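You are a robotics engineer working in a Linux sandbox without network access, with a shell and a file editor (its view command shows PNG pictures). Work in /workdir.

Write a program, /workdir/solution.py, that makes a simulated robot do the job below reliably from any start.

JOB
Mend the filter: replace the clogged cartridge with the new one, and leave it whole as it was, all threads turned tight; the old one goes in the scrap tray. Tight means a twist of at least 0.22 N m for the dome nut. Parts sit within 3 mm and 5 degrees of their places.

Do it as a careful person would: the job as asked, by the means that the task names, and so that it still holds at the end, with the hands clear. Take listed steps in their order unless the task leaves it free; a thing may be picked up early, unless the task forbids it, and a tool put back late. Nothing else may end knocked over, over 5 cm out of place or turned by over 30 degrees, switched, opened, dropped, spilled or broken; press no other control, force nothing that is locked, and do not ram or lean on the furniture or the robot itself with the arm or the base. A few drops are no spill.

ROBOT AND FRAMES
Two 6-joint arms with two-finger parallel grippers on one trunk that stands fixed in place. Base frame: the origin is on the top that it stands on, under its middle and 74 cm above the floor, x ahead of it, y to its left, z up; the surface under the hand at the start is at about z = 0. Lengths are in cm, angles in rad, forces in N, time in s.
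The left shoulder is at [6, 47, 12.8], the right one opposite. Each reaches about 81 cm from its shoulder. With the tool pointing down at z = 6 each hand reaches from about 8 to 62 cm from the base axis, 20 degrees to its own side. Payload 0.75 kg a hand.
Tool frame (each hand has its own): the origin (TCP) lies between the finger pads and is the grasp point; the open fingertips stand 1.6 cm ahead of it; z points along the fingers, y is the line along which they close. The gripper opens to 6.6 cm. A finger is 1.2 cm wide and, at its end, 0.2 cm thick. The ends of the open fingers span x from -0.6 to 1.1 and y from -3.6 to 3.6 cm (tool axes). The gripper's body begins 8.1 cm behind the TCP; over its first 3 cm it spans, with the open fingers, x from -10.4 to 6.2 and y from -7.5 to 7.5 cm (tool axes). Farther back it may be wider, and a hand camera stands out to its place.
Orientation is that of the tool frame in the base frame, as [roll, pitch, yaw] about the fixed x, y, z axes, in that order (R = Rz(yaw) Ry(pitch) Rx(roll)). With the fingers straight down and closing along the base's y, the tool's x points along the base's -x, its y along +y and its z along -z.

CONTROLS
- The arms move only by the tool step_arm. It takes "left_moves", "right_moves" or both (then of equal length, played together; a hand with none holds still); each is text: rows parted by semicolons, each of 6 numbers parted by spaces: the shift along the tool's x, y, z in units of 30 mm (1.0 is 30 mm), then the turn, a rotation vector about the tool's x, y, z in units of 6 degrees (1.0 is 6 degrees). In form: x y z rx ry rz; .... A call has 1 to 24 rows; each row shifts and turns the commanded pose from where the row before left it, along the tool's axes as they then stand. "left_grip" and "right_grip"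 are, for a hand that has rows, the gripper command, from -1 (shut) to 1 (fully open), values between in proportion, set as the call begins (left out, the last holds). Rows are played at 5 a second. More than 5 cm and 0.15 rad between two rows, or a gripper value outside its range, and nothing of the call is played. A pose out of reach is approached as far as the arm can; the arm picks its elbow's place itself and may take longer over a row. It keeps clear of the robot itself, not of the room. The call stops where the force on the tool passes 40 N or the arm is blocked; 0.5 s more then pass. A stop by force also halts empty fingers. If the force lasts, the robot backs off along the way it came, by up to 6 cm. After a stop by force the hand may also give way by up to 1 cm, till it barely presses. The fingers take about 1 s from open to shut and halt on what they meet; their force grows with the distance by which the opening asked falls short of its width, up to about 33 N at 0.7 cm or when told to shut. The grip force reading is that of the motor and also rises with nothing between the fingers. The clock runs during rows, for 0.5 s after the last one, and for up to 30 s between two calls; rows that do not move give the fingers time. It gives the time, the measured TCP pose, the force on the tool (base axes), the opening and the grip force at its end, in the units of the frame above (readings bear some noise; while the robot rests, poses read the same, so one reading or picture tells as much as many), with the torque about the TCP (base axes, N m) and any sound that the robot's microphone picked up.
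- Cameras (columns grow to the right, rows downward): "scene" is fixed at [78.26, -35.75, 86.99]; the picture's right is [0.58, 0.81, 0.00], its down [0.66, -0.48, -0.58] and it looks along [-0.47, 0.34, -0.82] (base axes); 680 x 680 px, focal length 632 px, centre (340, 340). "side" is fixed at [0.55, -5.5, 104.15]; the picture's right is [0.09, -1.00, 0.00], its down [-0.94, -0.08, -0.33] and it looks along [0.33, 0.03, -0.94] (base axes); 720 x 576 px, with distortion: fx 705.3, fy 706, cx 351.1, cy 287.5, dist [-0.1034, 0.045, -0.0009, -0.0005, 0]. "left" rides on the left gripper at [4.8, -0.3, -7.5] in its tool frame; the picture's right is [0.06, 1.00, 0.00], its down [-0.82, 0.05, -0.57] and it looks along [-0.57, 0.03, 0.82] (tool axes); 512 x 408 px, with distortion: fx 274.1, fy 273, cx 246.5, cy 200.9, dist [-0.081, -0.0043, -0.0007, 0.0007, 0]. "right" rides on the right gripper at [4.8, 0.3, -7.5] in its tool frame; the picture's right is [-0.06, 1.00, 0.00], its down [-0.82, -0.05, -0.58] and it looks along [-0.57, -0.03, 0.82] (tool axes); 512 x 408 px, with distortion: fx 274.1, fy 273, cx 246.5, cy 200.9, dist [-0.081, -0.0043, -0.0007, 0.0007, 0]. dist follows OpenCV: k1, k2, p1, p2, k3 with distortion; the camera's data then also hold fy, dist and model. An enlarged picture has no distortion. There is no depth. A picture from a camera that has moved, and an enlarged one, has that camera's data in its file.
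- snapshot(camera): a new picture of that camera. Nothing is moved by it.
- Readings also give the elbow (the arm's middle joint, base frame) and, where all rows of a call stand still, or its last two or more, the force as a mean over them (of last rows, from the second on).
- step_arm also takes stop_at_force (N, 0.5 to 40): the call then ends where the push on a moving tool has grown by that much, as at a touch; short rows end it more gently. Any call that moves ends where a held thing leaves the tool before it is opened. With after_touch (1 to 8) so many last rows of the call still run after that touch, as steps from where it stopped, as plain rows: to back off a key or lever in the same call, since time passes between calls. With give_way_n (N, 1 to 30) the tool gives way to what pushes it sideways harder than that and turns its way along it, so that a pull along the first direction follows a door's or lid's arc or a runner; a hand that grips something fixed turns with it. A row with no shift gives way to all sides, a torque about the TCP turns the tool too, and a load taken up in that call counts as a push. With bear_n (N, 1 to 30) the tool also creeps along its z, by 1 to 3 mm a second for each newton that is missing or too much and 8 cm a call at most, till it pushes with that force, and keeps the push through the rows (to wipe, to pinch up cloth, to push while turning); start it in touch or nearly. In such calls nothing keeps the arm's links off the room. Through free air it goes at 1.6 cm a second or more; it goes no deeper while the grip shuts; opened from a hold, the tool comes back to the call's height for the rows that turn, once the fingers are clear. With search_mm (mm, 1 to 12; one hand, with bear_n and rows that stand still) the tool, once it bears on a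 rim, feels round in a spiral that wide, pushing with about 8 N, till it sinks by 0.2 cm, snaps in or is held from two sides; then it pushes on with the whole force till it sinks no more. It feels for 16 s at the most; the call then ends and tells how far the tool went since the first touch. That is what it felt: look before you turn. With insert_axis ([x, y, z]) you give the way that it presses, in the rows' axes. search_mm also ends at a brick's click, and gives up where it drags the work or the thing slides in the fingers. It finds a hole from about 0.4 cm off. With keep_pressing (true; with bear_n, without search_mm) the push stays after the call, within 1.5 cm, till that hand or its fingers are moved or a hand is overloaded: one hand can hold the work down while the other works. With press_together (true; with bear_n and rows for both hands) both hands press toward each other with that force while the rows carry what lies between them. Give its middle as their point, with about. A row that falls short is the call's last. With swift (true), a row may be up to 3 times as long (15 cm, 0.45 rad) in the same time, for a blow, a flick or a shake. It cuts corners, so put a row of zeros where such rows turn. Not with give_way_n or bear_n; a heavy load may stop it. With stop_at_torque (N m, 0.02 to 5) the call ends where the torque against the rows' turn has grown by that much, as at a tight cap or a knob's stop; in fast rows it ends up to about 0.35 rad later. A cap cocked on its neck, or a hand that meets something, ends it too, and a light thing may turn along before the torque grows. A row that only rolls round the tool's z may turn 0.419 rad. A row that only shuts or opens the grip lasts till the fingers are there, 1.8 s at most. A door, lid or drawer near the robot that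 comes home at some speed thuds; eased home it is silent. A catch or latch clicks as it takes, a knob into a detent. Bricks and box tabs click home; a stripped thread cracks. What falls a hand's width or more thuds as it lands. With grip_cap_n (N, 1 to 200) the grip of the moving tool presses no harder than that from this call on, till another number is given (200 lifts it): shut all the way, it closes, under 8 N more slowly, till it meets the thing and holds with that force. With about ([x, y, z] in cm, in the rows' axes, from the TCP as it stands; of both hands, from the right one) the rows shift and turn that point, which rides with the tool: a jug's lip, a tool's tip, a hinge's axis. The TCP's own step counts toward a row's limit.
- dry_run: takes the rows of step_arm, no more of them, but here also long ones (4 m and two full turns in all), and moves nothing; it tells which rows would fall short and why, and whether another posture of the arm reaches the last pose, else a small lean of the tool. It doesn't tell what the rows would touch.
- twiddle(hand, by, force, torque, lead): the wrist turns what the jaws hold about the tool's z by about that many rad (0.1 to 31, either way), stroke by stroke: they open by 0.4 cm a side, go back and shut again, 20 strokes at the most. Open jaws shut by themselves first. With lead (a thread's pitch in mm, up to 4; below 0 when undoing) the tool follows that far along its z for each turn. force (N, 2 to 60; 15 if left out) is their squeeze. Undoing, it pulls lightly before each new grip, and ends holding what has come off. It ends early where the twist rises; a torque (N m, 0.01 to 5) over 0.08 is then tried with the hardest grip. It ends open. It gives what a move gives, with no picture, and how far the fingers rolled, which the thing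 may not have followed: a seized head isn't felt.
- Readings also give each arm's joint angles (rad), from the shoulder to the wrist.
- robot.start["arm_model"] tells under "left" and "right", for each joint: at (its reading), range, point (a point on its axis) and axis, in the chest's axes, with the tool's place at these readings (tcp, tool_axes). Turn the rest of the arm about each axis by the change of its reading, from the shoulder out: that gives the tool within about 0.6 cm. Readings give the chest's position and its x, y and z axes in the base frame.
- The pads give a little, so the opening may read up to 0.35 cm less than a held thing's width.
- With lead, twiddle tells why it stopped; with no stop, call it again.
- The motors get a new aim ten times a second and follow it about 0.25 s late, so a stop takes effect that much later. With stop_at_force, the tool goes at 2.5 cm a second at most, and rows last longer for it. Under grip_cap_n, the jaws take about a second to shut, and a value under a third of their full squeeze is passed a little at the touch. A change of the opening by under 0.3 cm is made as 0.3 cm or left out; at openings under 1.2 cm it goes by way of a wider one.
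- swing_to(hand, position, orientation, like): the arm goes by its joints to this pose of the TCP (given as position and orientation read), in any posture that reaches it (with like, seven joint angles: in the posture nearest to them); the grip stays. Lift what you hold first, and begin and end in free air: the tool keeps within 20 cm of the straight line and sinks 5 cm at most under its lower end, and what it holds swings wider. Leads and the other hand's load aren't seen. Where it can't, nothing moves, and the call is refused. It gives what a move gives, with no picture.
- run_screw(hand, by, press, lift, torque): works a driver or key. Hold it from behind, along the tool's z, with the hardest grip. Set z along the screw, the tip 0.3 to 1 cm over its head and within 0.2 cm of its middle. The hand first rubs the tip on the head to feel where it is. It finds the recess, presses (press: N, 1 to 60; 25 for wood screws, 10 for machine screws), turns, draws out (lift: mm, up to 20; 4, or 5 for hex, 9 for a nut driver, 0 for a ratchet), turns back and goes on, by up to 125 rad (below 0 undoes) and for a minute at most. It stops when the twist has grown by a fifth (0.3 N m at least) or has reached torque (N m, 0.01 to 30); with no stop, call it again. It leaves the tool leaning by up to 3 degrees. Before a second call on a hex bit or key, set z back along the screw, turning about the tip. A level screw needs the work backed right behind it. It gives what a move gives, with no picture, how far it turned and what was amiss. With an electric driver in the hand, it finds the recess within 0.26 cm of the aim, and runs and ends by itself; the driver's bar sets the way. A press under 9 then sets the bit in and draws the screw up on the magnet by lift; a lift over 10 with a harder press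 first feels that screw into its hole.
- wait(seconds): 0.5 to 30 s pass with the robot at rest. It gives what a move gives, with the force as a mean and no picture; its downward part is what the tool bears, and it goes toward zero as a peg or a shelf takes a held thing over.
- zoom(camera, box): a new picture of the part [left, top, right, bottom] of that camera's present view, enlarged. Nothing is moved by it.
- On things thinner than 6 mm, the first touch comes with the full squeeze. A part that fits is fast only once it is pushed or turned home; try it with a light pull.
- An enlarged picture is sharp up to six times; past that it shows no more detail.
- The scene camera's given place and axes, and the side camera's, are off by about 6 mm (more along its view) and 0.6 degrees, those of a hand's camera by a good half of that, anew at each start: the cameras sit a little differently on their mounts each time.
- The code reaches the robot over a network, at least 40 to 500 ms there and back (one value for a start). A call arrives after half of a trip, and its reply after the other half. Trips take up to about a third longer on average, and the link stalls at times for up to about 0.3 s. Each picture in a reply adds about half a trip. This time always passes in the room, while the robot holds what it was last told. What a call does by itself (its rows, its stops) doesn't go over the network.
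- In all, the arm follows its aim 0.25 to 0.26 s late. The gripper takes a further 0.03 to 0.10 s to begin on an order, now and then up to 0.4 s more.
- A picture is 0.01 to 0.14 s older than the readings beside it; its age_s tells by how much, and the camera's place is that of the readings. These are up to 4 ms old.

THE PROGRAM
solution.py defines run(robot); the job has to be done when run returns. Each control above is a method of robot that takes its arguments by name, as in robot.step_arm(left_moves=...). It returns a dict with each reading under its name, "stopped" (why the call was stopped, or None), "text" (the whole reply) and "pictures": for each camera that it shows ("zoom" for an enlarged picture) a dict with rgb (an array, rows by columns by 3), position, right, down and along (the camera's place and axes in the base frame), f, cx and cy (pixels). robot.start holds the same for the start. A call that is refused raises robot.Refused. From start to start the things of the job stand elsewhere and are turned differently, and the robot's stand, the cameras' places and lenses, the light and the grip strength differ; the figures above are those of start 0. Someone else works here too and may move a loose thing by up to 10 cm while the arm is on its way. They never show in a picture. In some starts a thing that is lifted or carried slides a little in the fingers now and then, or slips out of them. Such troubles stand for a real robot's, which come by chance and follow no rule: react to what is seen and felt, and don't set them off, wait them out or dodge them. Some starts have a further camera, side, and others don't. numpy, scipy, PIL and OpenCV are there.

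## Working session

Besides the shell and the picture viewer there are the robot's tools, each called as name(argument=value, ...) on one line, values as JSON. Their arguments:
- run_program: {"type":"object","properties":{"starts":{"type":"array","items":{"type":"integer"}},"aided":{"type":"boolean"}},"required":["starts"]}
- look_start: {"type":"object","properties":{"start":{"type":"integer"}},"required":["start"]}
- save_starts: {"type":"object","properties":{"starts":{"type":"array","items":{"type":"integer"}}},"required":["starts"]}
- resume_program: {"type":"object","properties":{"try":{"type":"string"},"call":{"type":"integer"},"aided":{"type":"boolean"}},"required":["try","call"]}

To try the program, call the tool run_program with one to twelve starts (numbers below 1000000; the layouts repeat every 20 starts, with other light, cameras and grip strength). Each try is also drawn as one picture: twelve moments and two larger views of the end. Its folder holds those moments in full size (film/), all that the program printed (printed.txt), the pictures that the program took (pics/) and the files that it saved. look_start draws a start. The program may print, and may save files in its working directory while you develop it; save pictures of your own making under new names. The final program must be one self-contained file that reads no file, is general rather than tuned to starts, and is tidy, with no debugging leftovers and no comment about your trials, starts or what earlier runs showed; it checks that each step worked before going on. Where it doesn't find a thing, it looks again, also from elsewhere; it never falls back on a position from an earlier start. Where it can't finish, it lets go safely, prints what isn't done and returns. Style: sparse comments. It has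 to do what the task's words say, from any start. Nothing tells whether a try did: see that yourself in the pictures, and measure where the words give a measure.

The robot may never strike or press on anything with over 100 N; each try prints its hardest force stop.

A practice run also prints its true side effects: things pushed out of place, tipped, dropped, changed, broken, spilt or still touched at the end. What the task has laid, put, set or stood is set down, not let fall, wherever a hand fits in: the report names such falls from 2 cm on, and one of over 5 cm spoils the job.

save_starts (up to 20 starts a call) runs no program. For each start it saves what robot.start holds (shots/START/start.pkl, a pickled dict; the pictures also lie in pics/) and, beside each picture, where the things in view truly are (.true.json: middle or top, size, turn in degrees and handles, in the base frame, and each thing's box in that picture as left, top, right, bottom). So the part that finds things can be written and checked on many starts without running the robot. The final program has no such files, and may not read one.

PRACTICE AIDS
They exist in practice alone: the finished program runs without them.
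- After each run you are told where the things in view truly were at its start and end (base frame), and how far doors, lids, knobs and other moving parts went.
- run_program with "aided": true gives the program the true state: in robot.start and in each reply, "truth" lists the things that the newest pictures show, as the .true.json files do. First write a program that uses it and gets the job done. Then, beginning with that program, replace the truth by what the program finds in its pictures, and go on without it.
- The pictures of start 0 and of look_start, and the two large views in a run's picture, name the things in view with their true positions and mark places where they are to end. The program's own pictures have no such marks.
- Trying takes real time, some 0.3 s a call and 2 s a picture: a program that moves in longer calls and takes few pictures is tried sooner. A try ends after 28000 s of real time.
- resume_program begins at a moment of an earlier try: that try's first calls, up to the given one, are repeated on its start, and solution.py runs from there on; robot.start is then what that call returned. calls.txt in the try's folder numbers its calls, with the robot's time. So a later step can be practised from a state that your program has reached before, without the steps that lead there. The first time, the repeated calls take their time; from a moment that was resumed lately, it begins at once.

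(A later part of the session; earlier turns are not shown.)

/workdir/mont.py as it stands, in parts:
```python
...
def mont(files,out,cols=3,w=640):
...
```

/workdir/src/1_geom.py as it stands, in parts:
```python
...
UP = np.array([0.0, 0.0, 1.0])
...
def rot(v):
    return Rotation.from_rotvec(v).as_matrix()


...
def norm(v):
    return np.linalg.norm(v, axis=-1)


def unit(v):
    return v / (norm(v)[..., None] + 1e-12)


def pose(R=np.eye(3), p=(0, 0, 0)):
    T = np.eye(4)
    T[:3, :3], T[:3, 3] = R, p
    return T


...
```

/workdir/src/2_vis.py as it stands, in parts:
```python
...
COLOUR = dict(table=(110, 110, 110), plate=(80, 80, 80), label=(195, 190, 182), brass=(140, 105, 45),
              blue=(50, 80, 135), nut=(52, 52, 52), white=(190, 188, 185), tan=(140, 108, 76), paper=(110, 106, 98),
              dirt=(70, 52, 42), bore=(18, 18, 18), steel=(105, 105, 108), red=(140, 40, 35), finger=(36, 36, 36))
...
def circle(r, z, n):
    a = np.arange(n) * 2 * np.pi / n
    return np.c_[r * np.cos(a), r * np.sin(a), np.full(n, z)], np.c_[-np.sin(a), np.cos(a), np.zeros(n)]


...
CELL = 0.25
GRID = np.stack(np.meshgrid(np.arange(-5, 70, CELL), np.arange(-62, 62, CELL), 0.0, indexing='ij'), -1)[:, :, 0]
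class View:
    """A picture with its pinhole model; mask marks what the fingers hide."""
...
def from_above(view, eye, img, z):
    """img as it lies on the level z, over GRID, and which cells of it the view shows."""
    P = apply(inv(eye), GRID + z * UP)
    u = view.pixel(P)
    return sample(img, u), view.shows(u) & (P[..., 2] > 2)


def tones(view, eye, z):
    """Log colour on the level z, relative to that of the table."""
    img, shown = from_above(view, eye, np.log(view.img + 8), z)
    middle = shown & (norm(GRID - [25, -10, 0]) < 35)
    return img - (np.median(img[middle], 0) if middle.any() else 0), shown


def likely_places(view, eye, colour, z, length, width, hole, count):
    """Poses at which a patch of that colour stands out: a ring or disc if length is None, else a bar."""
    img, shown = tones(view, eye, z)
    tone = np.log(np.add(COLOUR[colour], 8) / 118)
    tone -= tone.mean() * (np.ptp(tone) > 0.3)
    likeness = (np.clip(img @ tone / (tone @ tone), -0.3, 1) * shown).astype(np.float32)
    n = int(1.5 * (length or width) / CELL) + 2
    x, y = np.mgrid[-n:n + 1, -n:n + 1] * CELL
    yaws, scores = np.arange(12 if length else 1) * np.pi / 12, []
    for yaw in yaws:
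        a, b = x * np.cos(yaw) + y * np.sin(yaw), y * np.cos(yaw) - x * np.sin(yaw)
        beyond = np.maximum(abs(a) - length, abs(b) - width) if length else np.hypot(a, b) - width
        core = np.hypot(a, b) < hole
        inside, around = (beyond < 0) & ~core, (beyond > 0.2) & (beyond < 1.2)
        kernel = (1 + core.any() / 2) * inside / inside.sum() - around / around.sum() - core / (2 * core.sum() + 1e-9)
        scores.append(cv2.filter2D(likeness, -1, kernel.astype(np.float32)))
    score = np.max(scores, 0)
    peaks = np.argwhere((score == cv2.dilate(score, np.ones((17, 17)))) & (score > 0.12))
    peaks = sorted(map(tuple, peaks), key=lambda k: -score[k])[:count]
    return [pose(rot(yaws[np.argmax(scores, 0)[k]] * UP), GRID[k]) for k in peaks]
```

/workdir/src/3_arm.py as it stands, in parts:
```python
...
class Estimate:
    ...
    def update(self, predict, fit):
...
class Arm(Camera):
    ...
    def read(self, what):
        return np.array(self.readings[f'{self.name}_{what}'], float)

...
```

run_program(starts=[0,3,10,16], aided=true)

```text
start 0: the program ran to its end; ended at 51 s after 32 calls; force stops 0; side effects: none; picture: runs/012_start0/film.png
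truly, at the start (base frame, cm): filter head middle [36.6, -4.2, 8.0], turned -110.0 degrees; new cartridge middle [33.8, 13.0, 4.0], turned -73.0 degrees; pressure disc middle [36.6, -4.2, 13.4], turned -110.0 degrees; filter dome middle [36.6, -4.2, 9.4], turned -110.0 degrees; dome nut middle [36.6, -4.2, 15.4], turned -110.0 degrees; clogged cartridge middle [36.6, -4.2, 8.8], turned -110.0 degrees; scrap top [37.0, -33.3, 0.4], turned -116.0 degrees; scrap tray middle [37.0, -33.3, 1.8], turned -116.0 degrees; filter leaflet middle [58.0, 17.3, 13.3], turned -93.0 degrees
truly, at the end (base frame, cm): filter head middle [36.6, -4.2, 8.0], turned -110.0 degrees; new cartridge middle [33.8, 13.0, 4.0], turned -73.0 degrees; pressure disc middle [36.6, -4.2, 13.4], turned -110.0 degrees; filter dome middle [36.6, -4.2, 9.4], turned -110.0 degrees; dome nut middle [36.6, -4.2, 15.4], turned -110.0 degrees; clogged cartridge middle [36.6, -4.2, 8.8], turned -110.0 degrees; scrap top [37.0, -33.3, 0.4], turned -116.0 degrees; scrap tray middle [37.0, -33.3, 1.8], turned -116.0 degrees; filter leaflet middle [58.0, 17.3, 13.3], turned -93.0 degrees
['stopped', 'text', '0.97 times; it has an f, cx and cy of its own', 'truth', 'pictures']
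cal True 1.0 [-0.42 -0.01  0.16  0.   -0.   -0.  ]
  t23 v5 f1 left filter head NO 0.11/59 jump [-0. -0.  0.] at [ 38.75 -35.     7.95] tilt 0.0 true [36.6, -4.2, 8.0] 0
  t23 v5 f2 left filter head NO 0.15/77 jump [-0. -0.  0.] at [ 38.75 -35.     7.95] tilt 0.0 true [36.6, -4.2, 8.0] 0
  t23 v6 f3 left filter head NO 0.14/78 jump [-0.  0.  0.] at [ 31.25 -37.75   7.95] tilt 0.0 true [36.6, -4.2, 8.0] 0
  t23 v6 f4 left filter head NO 0.12/66 jump [-0.  0.  0.] at [ 31.25 -37.75   7.95] tilt 0.0 true [36.6, -4.2, 8.0] 0
  t23 v7 f5 left filter head ok 0.84/358 jump [ 3.64 -0.82 -1.11] at [35.71 -3.79  7.95] tilt 0.0 true [36.6, -4.2, 8.0] 0
left filter head True
  t23 v8 f6 left scrap tray ok 0.97/89 jump [ 0.3   1.59 -0.24] at [ 35.46 -33.5    1.75] tilt 0.0 true [37.0, -33.3, 1.8] 0
left scrap tray True
  t23 v9 f7 left new cartridge ok 0.99/255 jump [-0.01  0.16  0.07] at [33.29 13.08  4.  ] tilt 0.0 true [33.8, 13.0, 4.0] 0
left new cartridge True
cal True 1.0 [-0.01  0.01 -0.23  0.   -0.    0.  ]
  t38 v14 f9 right filter head NO 0.21/67 jump [-0. -0.  0.] at [ 41.   -25.25   7.95] tilt 0.0 true [36.6, -4.2, 8.0] 0
  t38 v14 f10 right filter head NO 0.27/108 jump [-0. -0.  0.] at [ 41.   -25.25   7.95] tilt 0.0 true [36.6, -4.2, 8.0] 0
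  t38 v15 f11 right filter head NO 0.19/68 jump [-0. -0.  0.] at [ 33.   -28.     7.95] tilt 0.0 true [36.6, -4.2, 8.0] 0
  t38 v15 f12 right filter head NO 0.19/77 jump [-0. -0.  0.] at [ 33.   -28.     7.95] tilt 0.0 true [36.6, -4.2, 8.0] 0
  t38 v16 f13 right filter head NO 0.19/57 jump [-0. -0.  0.] at [ 36.75 -30.     7.95] tilt 0.0 true [36.6, -4.2, 8.0] 0
  t38 v16 f14 right filter head NO 0.23/18 jump [-0. -0.  0.] at [ 36.75 -30.     7.95] tilt 0.0 true [36.6, -4.2, 8.0] 0
right filter head False
  t38 v17 f15 right scrap tray ok 1.00/66 jump [ 0.49 -0.88 -1.38] at [ 40.55 -30.34   1.75] tilt 0.0 true [37.0, -33.3, 1.8] 0
right scrap tray True
  t38 v18 f16 right new cartridge ok 0.93/235 jump [-2.63 -5.52  4.01] at [32.45 13.59  4.01] tilt 0.7 true [33.8, 13.0, 4.0] 0
right new cartridge True

start 3: the program ran to its end; ended at 53 s after 34 calls; force stops 0; side effects: none; picture: runs/012_start3/film.png
truly, at the start (base frame, cm): filter head middle [34.6, 0.0, 8.0], turned -96.0 degrees; new cartridge middle [33.5, 20.9, 4.0], turned -96.0 degrees; pressure disc middle [34.6, 0.0, 13.4], turned -96.0 degrees; filter dome middle [34.6, 0.0, 9.4], turned -96.0 degrees; dome nut middle [34.6, 0.0, 15.4], turned -96.0 degrees; clogged cartridge middle [34.6, 0.0, 8.8], turned -96.0 degrees; scrap top [39.0, -21.4, 0.4], turned -100.0 degrees; scrap tray middle [39.0, -21.4, 1.8], turned -100.0 degrees; filter leaflet middle [52.2, 33.5, 13.3], turned -97.0 degrees
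truly, at the end (base frame, cm): filter head middle [34.6, 0.0, 8.0], turned -96.0 degrees; new cartridge middle [33.5, 20.9, 4.0], turned -96.0 degrees; pressure disc middle [34.6, 0.0, 13.4], turned -96.0 degrees; filter dome middle [34.6, 0.0, 9.4], turned -96.0 degrees; dome nut middle [34.6, 0.0, 15.4], turned -96.0 degrees; clogged cartridge middle [34.6, 0.0, 8.8], turned -96.0 degrees; scrap top [39.0, -21.4, 0.4], turned -100.0 degrees; filter leaflet middle [52.2, 33.5, 13.3], turned -97.0 degrees; scrap tray middle [39.0, -21.4, 1.8], turned -100.0 degrees
s; it has an f, cx and cy of its own', 'truth', 'pictures']
cal True 0.9833333333333333 [-0.07  0.1  -0.2   0.    0.    0.  ]
  t23 v5 f1 left filter head NO 0.21/107 jump [ 0. -0. -0.] at [ 44.75 -22.25   7.95] tilt 0.0 true [34.6, 0.0, 8.0] 0
  t23 v5 f2 left filter head NO 0.22/125 jump [-0.  0. -0.] at [ 44.75 -22.25   7.95] tilt 0.0 true [34.6, 0.0, 8.0] 0
  t23 v6 f3 left filter head NO 0.19/98 jump [-0.  0. -0.] at [ 38.75 -28.25   7.95] tilt 0.0 true [34.6, 0.0, 8.0] 0
  t23 v6 f4 left filter head NO 0.24/129 jump [ 0.  0. -0.] at [ 38.75 -28.25   7.95] tilt 0.0 true [34.6, 0.0, 8.0] 0
  t23 v7 f5 left filter head NO 0.63/245 jump [ 0.  0. -0.] at [ 40.   -16.5    7.95] tilt 0.0 true [34.6, 0.0, 8.0] 0
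  t23 v7 f6 left filter head NO 0.24/115 jump [-0. -0. -0.] at [ 40.   -16.5    7.95] tilt 0.0 true [34.6, 0.0, 8.0] 0
left filter head False
  t23 v8 f7 left scrap tray ok 0.99/91 jump [ 2.03 -6.44 -5.3 ] at [ 42.87 -31.68   1.75] tilt 0.0 true [39.0, -21.4, 1.8] 0
left scrap tray True
  t23 v9 f8 left new cartridge NO 0.60/151 jump [ 0.  0. -0.] at [33.5 18.5  4. ] tilt 0.0 true [33.5, 20.9, 4.0] 0
  t23 v10 f9 left new cartridge NO 0.16/25 jump [ 0. -0.  0.] at [49.75 52.25  4.  ] tilt 0.0 true [33.5, 20.9, 4.0] 0
  t23 v11 f10 left new cartridge ok 0.88/98 jump [-5.65  3.7   0.95] at [32.78 18.17  4.  ] tilt 0.0 true [33.5, 20.9, 4.0] 0
left new cartridge True
cal True 1.0 [-0.32 -0.3  -0.34  0.   -0.   -0.  ]
  t39 v16 f12 right filter head NO 0.14/54 jump [-0. -0. -0.] at [ 42.5  -21.25   7.95] tilt 0.0 true [34.6, 0.0, 8.0] 0
  t39 v16 f13 right filter head NO 0.12/52 jump [-0. -0. -0.] at [ 42.5  -21.25   7.95] tilt 0.0 true [34.6, 0.0, 8.0] 0
  t39 v17 f14 right filter head NO 0.31/131 jump [-0. -0. -0.] at [ 38.5  -15.     7.95] tilt 0.0 true [34.6, 0.0, 8.0] 0
  t39 v17 f15 right filter head NO 0.34/116 jump [-0.  0. -0.] at [ 38.5  -15.     7.95] tilt 0.0 true [34.6, 0.0, 8.0] 0
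  t39 v18 f16 right filter head NO 0.30/122 jump [-0. -0. -0.] at [ 32.   -19.5    7.95] tilt 0.0 true [34.6, 0.0, 8.0] 0
  t39 v18 f17 right filter head NO 0.18/65 jump [-0. -0. -0.] at [ 32.   -19.5    7.95] tilt 0.0 true [34.6, 0.0, 8.0] 0
right filter head False
  t39 v19 f18 right scrap tray ok 1.00/92 jump [ 0.55 -0.09 -1.48] at [ 39.16 -20.44   1.75] tilt 0.0 true [39.0, -21.4, 1.8] 0
right scrap tray True
  t39 v20 f19 right new cartridge ok 0.89/237 jump [-0.81 -3.37  1.99] at [32.82 20.43  4.  ] tilt 0.0 true [33.5, 20.9, 4.0] 0
right new cartridge True

start 10: the program ran to its end; ended at 51 s after 32 calls; force stops 0; side effects: none; picture: runs/012_start10/film.png
truly, at the start (base frame, cm): filter head middle [26.9, 12.8, 8.0], turned -86.0 degrees; new cartridge middle [21.7, 27.0, 4.0], turned -101.0 degrees; pressure disc middle [26.9, 12.8, 13.4], turned -86.0 degrees; filter dome middle [26.9, 12.8, 9.4], turned -86.0 degrees; dome nut middle [26.9, 12.8, 15.4], turned -86.0 degrees; clogged cartridge middle [26.9, 12.8, 8.8], turned -86.0 degrees; scrap top [23.3, -21.2, 0.4], turned -88.0 degrees; filter leaflet middle [47.8, 30.2, 13.3], turned -95.0 degrees; scrap tray middle [23.3, -21.2, 1.8], turned -88.0 degrees
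truly, at the end (base frame, cm): filter head middle [26.9, 12.8, 8.0], turned -86.0 degrees; new cartridge middle [21.7, 27.0, 4.0], turned -101.0 degrees; pressure disc middle [26.9, 12.8, 13.4], turned -86.0 degrees; filter dome middle [26.9, 12.8, 9.4], turned -86.0 degrees; dome nut middle [26.9, 12.8, 15.4], turned -86.0 degrees; clogged cartridge middle [26.9, 12.8, 8.8], turned -86.0 degrees; scrap top [23.3, -21.2, 0.4], turned -88.0 degrees; filter leaflet middle [47.8, 30.2, 13.3], turned -95.0 degrees; scrap tray middle [23.3, -21.2, 1.8], turned -88.0 degrees
['stopped', 'text', '0.97 times; it has an f, cx and cy of its own', 'truth', 'pictures']
cal True 0.9833333333333333 [ 0.33 -0.17 -0.31  0.    0.   -0.01]
  t21 v5 f1 left filter head NO 0.18/89 jump [ 0.  0. -0.] at [ 25.75 -22.     7.95] tilt 0.0 true [26.9, 12.8, 8.0] 0
  t21 v5 f2 left filter head NO 0.19/93 jump [ 0.  0. -0.] at [ 25.75 -22.     7.95] tilt 0.0 true [26.9, 12.8, 8.0] 0
  t21 v6 f3 left filter head NO 0.16/78 jump [ 0.  0. -0.] at [ 31.   -15.5    7.95] tilt 0.0 true [26.9, 12.8, 8.0] 0
  t21 v6 f4 left filter head NO 0.18/93 jump [-0.  0. -0.] at [ 31.   -15.5    7.95] tilt 0.0 true [26.9, 12.8, 8.0] 0
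  t21 v7 f5 left filter head NO 0.17/83 jump [ 0.  0. -0.] at [ 21.5  -16.5    7.95] tilt 0.0 true [26.9, 12.8, 8.0] 0
  t21 v7 f6 left filter head NO 0.18/86 jump [-0. -0. -0.] at [ 21.5  -16.5    7.95] tilt 0.0 true [26.9, 12.8, 8.0] 0
left filter head False
  t21 v8 f7 left scrap tray ok 1.00/92 jump [ 0.66 -2.81 -3.3 ] at [ 28.01 -20.99   1.75] tilt 0.0 true [23.3, -21.2, 1.8] 0
left scrap tray True
  t21 v9 f8 left new cartridge ok 0.89/142 jump [0.01 0.09 0.56] at [22.95 27.46  4.  ] tilt 0.0 true [21.7, 27.0, 4.0] 0
left new cartridge True
cal True 1.0 [-0.25  0.35 -0.38  0.   -0.   -0.  ]
  t37 v14 f10 right filter head NO 0.29/80 jump [-0.  0.  0.] at [ 22.   -16.25   7.95] tilt 0.0 true [26.9, 12.8, 8.0] 0
  t37 v14 f11 right filter head NO 0.25/65 jump [-0.  0.  0.] at [ 22.   -16.25   7.95] tilt 0.0 true [26.9, 12.8, 8.0] 0
  t37 v15 f12 right filter head NO 0.14/54 jump [-0.  0.  0.] at [ 23.75 -28.     7.95] tilt 0.0 true [26.9, 12.8, 8.0] 0
  t37 v15 f13 right filter head NO 0.10/37 jump [0. 0. 0.] at [ 23.75 -28.     7.95] tilt 0.0 true [26.9, 12.8, 8.0] 0
  t37 v16 f14 right filter head NO 0.12/47 jump [-0.  0.  0.] at [ 28.25 -22.     7.95] tilt 0.0 true [26.9, 12.8, 8.0] 0
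  t37 v16 f15 right filter head NO 0.21/44 jump [0. 0. 0.] at [ 28.25 -22.     7.95] tilt 0.0 true [26.9, 12.8, 8.0] 0
right filter head False
  t37 v17 f16 right scrap tray ok 1.00/92 jump [ 0.04 -0.09 -0.63] at [ 23.96 -22.3    1.75] tilt 0.0 true [23.3, -21.2, 1.8] 0
right scrap tray True
  t37 v18 f17 right new cartridge ok 0.89/167 jump [ 0.06  0.28 -0.62] at [21.49 26.09  4.  ] tilt 0.0 true [21.7, 27.0, 4.0] 0
right new cartridge True

start 16: the program ran to its end; ended at 51 s after 32 calls; force stops 0; side effects: none; picture: runs/012_start16/film.png
truly, at the start (base frame, cm): filter head middle [37.1, 0.3, 8.0], turned -102.0 degrees; new cartridge middle [31.7, 23.5, 4.0], turned -118.0 degrees; pressure disc middle [37.1, 0.3, 13.4], turned -102.0 degrees; filter dome middle [37.1, 0.3, 9.4], turned -102.0 degrees; dome nut middle [37.1, 0.3, 15.4], turned -102.0 degrees; clogged cartridge middle [37.1, 0.3, 8.8], turned -102.0 degrees; scrap top [38.4, -21.9, 0.4], turned -69.0 degrees; scrap tray middle [38.4, -21.9, 1.8], turned -69.0 degrees; filter leaflet middle [59.1, 32.4, 13.3], turned -90.0 degrees
truly, at the end (base frame, cm): filter head middle [37.1, 0.3, 8.0], turned -102.0 degrees; new cartridge middle [31.7, 23.5, 4.0], turned -118.0 degrees; pressure disc middle [37.1, 0.3, 13.4], turned -102.0 degrees; filter dome middle [37.1, 0.3, 9.4], turned -102.0 degrees; dome nut middle [37.1, 0.3, 15.4], turned -102.0 degrees; clogged cartridge middle [37.1, 0.3, 8.8], turned -102.0 degrees; scrap top [38.4, -21.9, 0.4], turned -69.0 degrees; scrap tray middle [38.4, -21.9, 1.8], turned -69.0 degrees; filter leaflet middle [59.1, 32.4, 13.3], turned -90.0 degrees
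['stopped', 'text', '1.06 times; it has an f, cx and cy of its own', 'truth', 'pictures']
cal True 1.0 [-0.24 -0.4   0.42  0.   -0.    0.  ]
  t22 v5 f1 left filter head NO 0.17/86 jump [-0.  0.  0.] at [ 39.   -30.     7.95] tilt 0.0 true [37.1, 0.3, 8.0] 0
  t22 v5 f2 left filter head NO 0.17/85 jump [-0.  0.  0.] at [ 39.   -30.     7.95] tilt 0.0 true [37.1, 0.3, 8.0] 0
  t22 v6 f3 left filter head NO 0.19/100 jump [-0. -0.  0.] at [ 41.5  -22.5    7.95] tilt 0.0 true [37.1, 0.3, 8.0] 0
  t22 v6 f4 left filter head NO 0.18/104 jump [-0. -0.  0.] at [ 41.5  -22.5    7.95] tilt 0.0 true [37.1, 0.3, 8.0] 0
  t22 v7 f5 left filter head NO 0.23/126 jump [-0. -0.  0.] at [ 30.5  -24.     7.95] tilt 0.0 true [37.1, 0.3, 8.0] 0
  t22 v7 f6 left filter head NO 0.17/88 jump [0. 0. 0.] at [ 30.5  -24.     7.95] tilt 0.0 true [37.1, 0.3, 8.0] 0
left filter head False
  t22 v8 f7 left scrap tray ok 1.00/92 jump [-0.6   1.74 -0.32] at [ 36.73 -23.98   1.75] tilt 0.0 true [38.4, -21.9, 1.8] 0
left scrap tray True
  t22 v9 f8 left new cartridge ok 0.98/231 jump [-0.04  0.1  -0.14] at [31.09 22.94  4.  ] tilt 0.1 true [31.7, 23.5, 4.0] 0
left new cartridge True
cal True 1.0 [ 0.17 -0.04  0.45  0.   -0.    0.  ]
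  t38 v14 f10 right filter head NO 0.21/79 jump [-0. -0. -0.] at [ 41.   -28.25   7.95] tilt 0.0 true [37.1, 0.3, 8.0] 0
  t38 v14 f11 right filter head NO 0.16/67 jump [-0.  0. -0.] at [ 41.   -28.25   7.95] tilt 0.0 true [37.1, 0.3, 8.0] 0
  t38 v15 f12 right filter head NO 0.19/60 jump [ 0.  0. -0.] at [ 44.5  -20.75   7.95] tilt 0.0 true [37.1, 0.3, 8.0] 0
  t38 v15 f13 right filter head NO 0.36/61 jump [-0. -0. -0.] at [ 44.5  -20.75   7.95] tilt 0.0 true [37.1, 0.3, 8.0] 0
  t38 v16 f14 right filter head NO 0.25/118 jump [-0.  0. -0.] at [ 36.5  -17.5    7.95] tilt 0.0 true [37.1, 0.3, 8.0] 0
  t38 v16 f15 right filter head NO 0.32/145 jump [ 0.  0. -0.] at [ 36.5  -17.5    7.95] tilt 0.0 true [37.1, 0.3, 8.0] 0
right filter head False
  t38 v17 f16 right scrap tray ok 1.00/92 jump [-0.02  0.01 -0.6 ] at [ 39.85 -22.59   1.75] tilt 0.0 true [38.4, -21.9, 1.8] 0
right scrap tray True
  t38 v18 f17 right new cartridge ok 0.92/244 jump [ 0.19  0.38 -0.67] at [31.72 22.89  4.  ] tilt 0.0 true [31.7, 23.5, 4.0] 0
right new cartridge True
```

```bash
cd /workdir && cat mont.py; cat > dev/show.py <<'EOF'
import sys, pickle, cv2, numpy as np
sys.path.insert(0,'/workdir')
from mont import mont
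def load(run): return pickle.load(open(f'/workdir/runs/{run}/data.pkl','rb'))
def draw(d, key):
    if key[0]=='v':
        v=d['views'][int(key[1:])]; img=v['pic']['rgb'][:,:,::-1].copy(); txt=key+' '+v['cam']
    else:
        f=d['fits'][int(key[1:])]; v=d['views'][f['view']]; img=v['pic']['rgb'][:,:,::-1].copy()
        for u,g in zip(f['u'],f['good']): cv2.circle(img,(int(round(u[0]*8)),int(round(u[1]*8))),10,(0,255,0) if g else (0,0,255),-1,cv2.LINE_AA,3)
        txt='%s v%d %s %.2f/%d'%(key,f['view'],f['name'],f['share'],f['count'])
    cs,_=cv2.findContours(v['mask'].copy(),cv2.RETR_LIST,cv2.CHAIN_APPROX_SIMPLE); cv2.drawContours(img,cs,-1,(255,0,255),1)
    cv2.putText(img,txt,(5,22),0,0.7,(0,255,255),2)
    return img
if __name__=='__main__':
    out=sys.argv[1]; cols=int(sys.argv[2]); w=int(sys.argv[3]); ims=[]
    for a in sys.argv[4:]:
        if 'start' in a: d=load(a)
        elif '-' in a:
            i,j=a[1:].split('-'); ims+=[draw(d,a[0]+str(k)) for k in range(int(i),int(j)+1)]
        else: ims.append(draw(d,a))
    mont(ims,'/workdir/my/'+out+'.png',cols,w)
EOF
python3 dev/show.py a1 4 480 012_start3 v0-4 v12-15 v21 f5 f7
```

```text
import cv2,sys,numpy as np
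def mont(files,out,cols=3,w=640):
    ims=[]
    for f in files:
        im=cv2.imread(f) if isinstance(f,str) else f
        h=int(im.shape[0]*w/im.shape[1]); im=cv2.resize(im,(w,h),interpolation=cv2.INTER_CUBIC if w>im.shape[1] else cv2.INTER_AREA)
        if isinstance(f,str): cv2.putText(im,f.split('/')[-1],(4,16),0,0.5,(0,255,255),1)
        ims.append(im)
    H=max(i.shape[0] for i in ims)
    ims=[np.pad(i,((0,H-i.shape[0]),(0,0),(0,0))) for i in ims]
    while len(ims)%cols: ims.append(np.zeros_like(ims[0]))
    cv2.imwrite(out,np.vstack([np.hstack(ims[i:i+cols]) for i in range(0,len(ims),cols)]))
if __name__=='__main__':
    mont(sys.argv[4:],sys.argv[1],int(sys.argv[2]),int(sys.argv[3]))
```

View /workdir/my/a1.png

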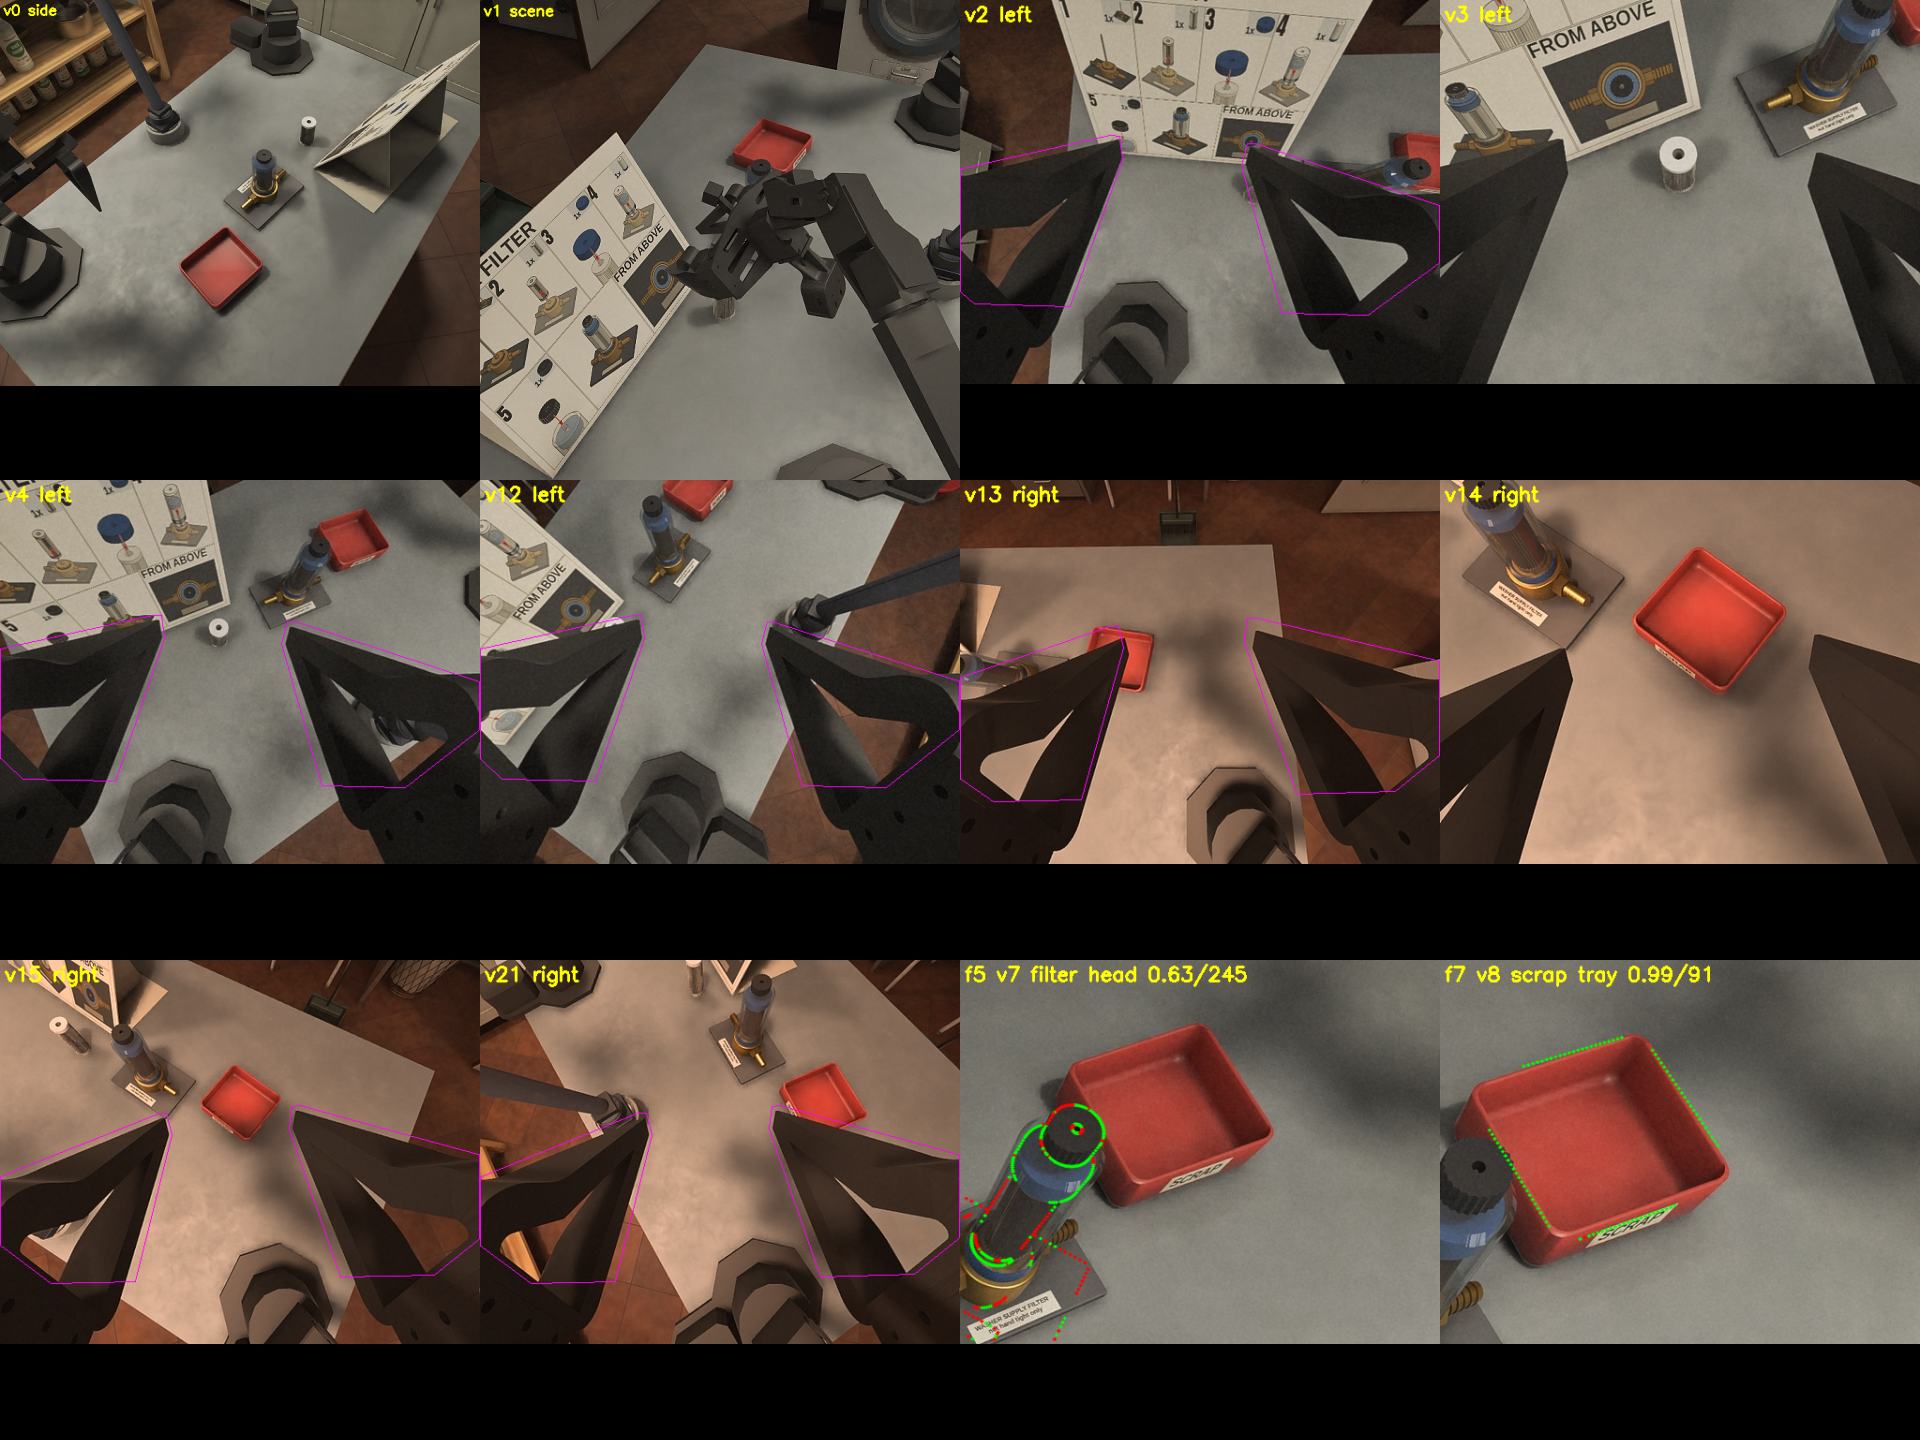

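```bash
cd /workdir && python3 - <<'EOF'
import re
s=open('src/2_vis.py').read()
old=s[s.index("def tones("):]
new='''def tones(view, eye, z):
    """Log colour on the level z, relative to that of the table."""
    img, shown = from_above(view, eye, np.log(view.img + 8), z)
    middle = shown & (abs(GRID[..., 0] - 30) < 25) & (abs(GRID[..., 1]) < 40)
    return img - (np.median(img[middle], 0) if middle.any() else 0), shown


def likely_places(view, eye, colour, z, length, width, hole, count=3):
    """Scored poses at which a patch of that colour stands out: a ring or disc if length is None, else a bar."""
    img, shown = tones(view, eye, z)
    tone = np.log(np.add(COLOUR[colour], 8) / 118)
    if np.ptp(tone) > 0.3:
        img, tone = img - img.mean(2, keepdims=True), tone - tone.mean()
    amount = img @ unit(tone)
    likeness = np.clip((amount - 1.2 * norm(img - amount[..., None] * unit(tone))) / norm(tone) / 0.7, 0, 1)
    likeness = np.where(shown, likeness - 0.4, 0).astype(np.float32)
    n = int(1.5 * (length or width) / CELL) + 5
    x, y = np.mgrid[-n:n + 1, -n:n + 1] * CELL
    yaws, scores = np.arange(12 if length else 1) * np.pi / 12, []
    for yaw in yaws:
        a, b = x * np.cos(yaw) + y * np.sin(yaw), y * np.cos(yaw) - x * np.sin(yaw)
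        beyond = np.maximum(abs(a) - length, abs(b) - width) if length else np.hypot(a, b) - width
        core = np.hypot(a, b) < hole
        inside, around = (beyond < 0) & ~core, (beyond > 0.2) & (beyond < 1.2)
        kernel = (1 + core.any() / 2) * inside / inside.sum() - around / around.sum() - core / (2 * core.sum() + 1e-9)
        scores.append(cv2.filter2D(likeness, -1, kernel.astype(np.float32)))
    score, best = np.max(scores, 0), np.argmax(scores, 0)
    peaks = np.argwhere((score == cv2.dilate(score, np.ones((17, 17)))) & (score > 0.12))
    peaks = sorted(map(tuple, peaks), key=lambda k: -score[k])[:count]
    return [(score[k], pose(rot(yaws[best[k]] * UP), GRID[k])) for k in peaks]
'''
open('src/2_vis.py','w').write(s.replace(old,new+'\n\n'))
EOF
cat > dev/o1.py <<'EOF'
import sys,glob,pickle
exec(open('/workdir/src/1_geom.py').read()); exec(open('/workdir/src/2_vis.py').read())
np.set_printoptions(precision=1,suppress=True,linewidth=200)
P={'filter head':('brass', 2.6, 7.8, 1.1, 0),'scrap tray':('red', 2.5, 6.7, 6.7, 0),'new cartridge':('white', 8, None, 1.9, 0.55)}
for r in sorted(glob.glob('/workdir/runs/%s*/data.pkl'%sys.argv[1])):
    d=pickle.load(open(r,'rb')); T={}
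    for v in d['views']: T.update(v['truth'])
    print(r)
    for i,v in enumerate(d['views']):
        if v['cam'] in('left','right') and v['pic']['f']>400: continue
        view=View(v['pic']); view.mask=v['mask']; s='  v%-2d %-5s'%(i,v['cam'])
        for n,p in P.items():
            L=likely_places(view,v['eye'],*p); e=[norm((q[:3,3]-T[n]['centre'])[:2]) for _,q in L]
            s+=' | '+' '.join(('[%.2f %.1f]'%(a,b) if b<5 else '%.2f'%a) for (a,_),b in zip(L,e)).ljust(24)
        print(s)
print({k:v for k,v in d['views'][3]['pic'].items() if k!='rgb'})
EOF
python3 dev/o1.py 012; python3 mont.py my/a2.png 5 380 shots/*/pics/000_scene.png
```

```text
/workdir/runs/012_start0/data.pkl
  v0  side  | 0.31 0.31 [0.30 0.5]     | [0.76 0.4] 0.19 0.14     | [1.35 0.3] 0.57 0.51    
  v1  scene | [0.31 1.3] 0.28 0.24     | [0.57 1.4] 0.19 0.19     | [1.38 1.2] 0.62 0.53    
  v2  left  | 0.18 0.18 0.18           | 0.20 0.17 0.15           | 0.56 0.52 0.51          
  v4  left  | [0.34 5.0] 0.34 0.34     | [0.58 3.3] [0.53 4.0] 0.21 | [1.37 2.1] 0.56 0.53    
  v10 left  | [0.36 3.3] 0.19 0.19     | 0.31 0.21 0.21           | [1.32 0.7] 0.49 0.42    
  v11 right | 0.20 0.19 0.19           | [0.59 3.0] 0.21 0.19     | 0.61 0.49 0.43          
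  v13 right | [0.28 2.8] 0.21 0.21     | [0.50 3.9] 0.21 0.16     | 1.10 0.63 0.52          
  v19 right | [0.31 3.6] 0.23 0.21     | 0.29 0.21 0.21           | [1.16 2.0] 0.47 0.47    
/workdir/runs/012_start10/data.pkl
  v0  side  | 0.29 [0.28 2.5] [0.28 3.7] | [0.51 0.4] 0.13 0.12     | [1.22 0.5] 0.56 0.53    
  v1  scene | [0.33 4.0] 0.21 0.19     | [0.69 2.4] [0.66 2.0] 0.21 | [1.31 1.5] 0.63 0.61    
  v2  left  | 0.20 0.20 0.19           | 0.20 0.19 0.19           | [1.31 1.3] 0.75 0.60    
  v4  left  | 0.25 0.23 [0.23 3.0]     | 0.70 0.22 0.21           | [1.37 1.8] 0.52 0.50    
  v10 left  | [0.24 1.4] 0.21 0.20     | 0.61 [0.61 4.7] 0.28     | 0.50 0.43 0.42          
  v11 right | 0.19 0.19 0.18           | [0.55 1.9] 0.20 0.17     | 0.50 0.42 0.39          
  v13 right | [0.31 4.8] [0.22 2.7] 0.21 | [0.70 1.2] 0.20 0.19     | [1.01 2.9] 0.54 0.48    
  v19 right | [0.33 2.5] 0.21 0.21     | [0.51 0.6] 0.24 0.21     | 0.62 [0.57 0.3] 0.45    
/workdir/runs/012_start16/data.pkl
  v0  side  | [0.30 1.0] [0.29 4.6] 0.21 | [0.51 0.6] 0.37 0.20     | [1.22 0.9] 0.67 0.56    
  v1  scene | 0.20 0.18 0.18           | [0.67 1.4] [0.65 2.3] 0.21 | [1.27 0.3] 0.56 0.52    
  v2  left  | 0.19 0.19 0.19           | 0.21 0.20 0.20           | 0.52 0.52 0.51          
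  v4  left  | [0.31 4.6] [0.31 4.4] [0.31 4.2] | [0.65 4.2] [0.63 2.9] 0.21 | [1.41 2.0] 0.59 0.57    
  v10 left  | [0.35 3.1] [0.35 3.1] 0.21 | [0.63 3.1] 0.31 0.20     | 0.58 0.57 0.50          
  v11 right | 0.20 0.19 0.19           | [0.53 1.7] 0.19 0.17     | 0.68 0.42 0.34          
  v13 right | [0.27 4.6] [0.27 2.8] 0.22 | [0.70 1.2] 0.21 0.19     | [1.18 2.5] 0.67 0.63    
  v19 right | [0.31 3.0] 0.20 0.20     | [0.52 1.9] 0.31 0.20     | 0.59 0.36 0.35          
/workdir/runs/012_start3/data.pkl
  v0  side  | [0.33 2.8] 0.19 0.18     | [0.57 0.5] 0.17 0.17     | [1.28 0.3] 0.55 0.52    
  v1  scene | 0.25 0.24 0.19           | [0.74 1.9] 0.20 0.19     | 0.53 0.49 0.49          
  v2  left  | 0.21 0.21 0.20           | [0.36 3.3] 0.21 0.20     | 0.56 0.52 0.51          
  v4  left  | [0.31 3.3] 0.21 0.20     | [0.63 1.9] 0.21 0.21     | [1.36 1.0] 0.54 0.51    
  v12 left  | [0.34 4.4] 0.20 0.20     | [0.50 0.8] 0.28 0.20     | [0.48 4.7] 0.45 0.45    
  v13 right | 0.19 0.18 0.18           | [0.42 1.3] 0.19 0.17     | 0.50 0.32 0.32          
  v15 right | [0.26 4.0] 0.20 0.20     | [0.78 2.2] 0.20 0.20     | [1.08 2.0] 0.54 0.50    
  v21 right | [0.29 2.9] 0.29 0.20     | [0.62 1.4] 0.28 0.20     | 0.69 0.45 0.38          
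{'position': array([20.5, 28.1, 44.3]), 'right': array([-0.5, -0.9,  0. ]), 'down': array([-0.9,  0.5, -0.2]), 'along': array([ 0.1, -0.1, -1. ]), 'f': 409.0, 'cx': 266.0, 'cy': 241.7, 'age_s': 0.013}
```

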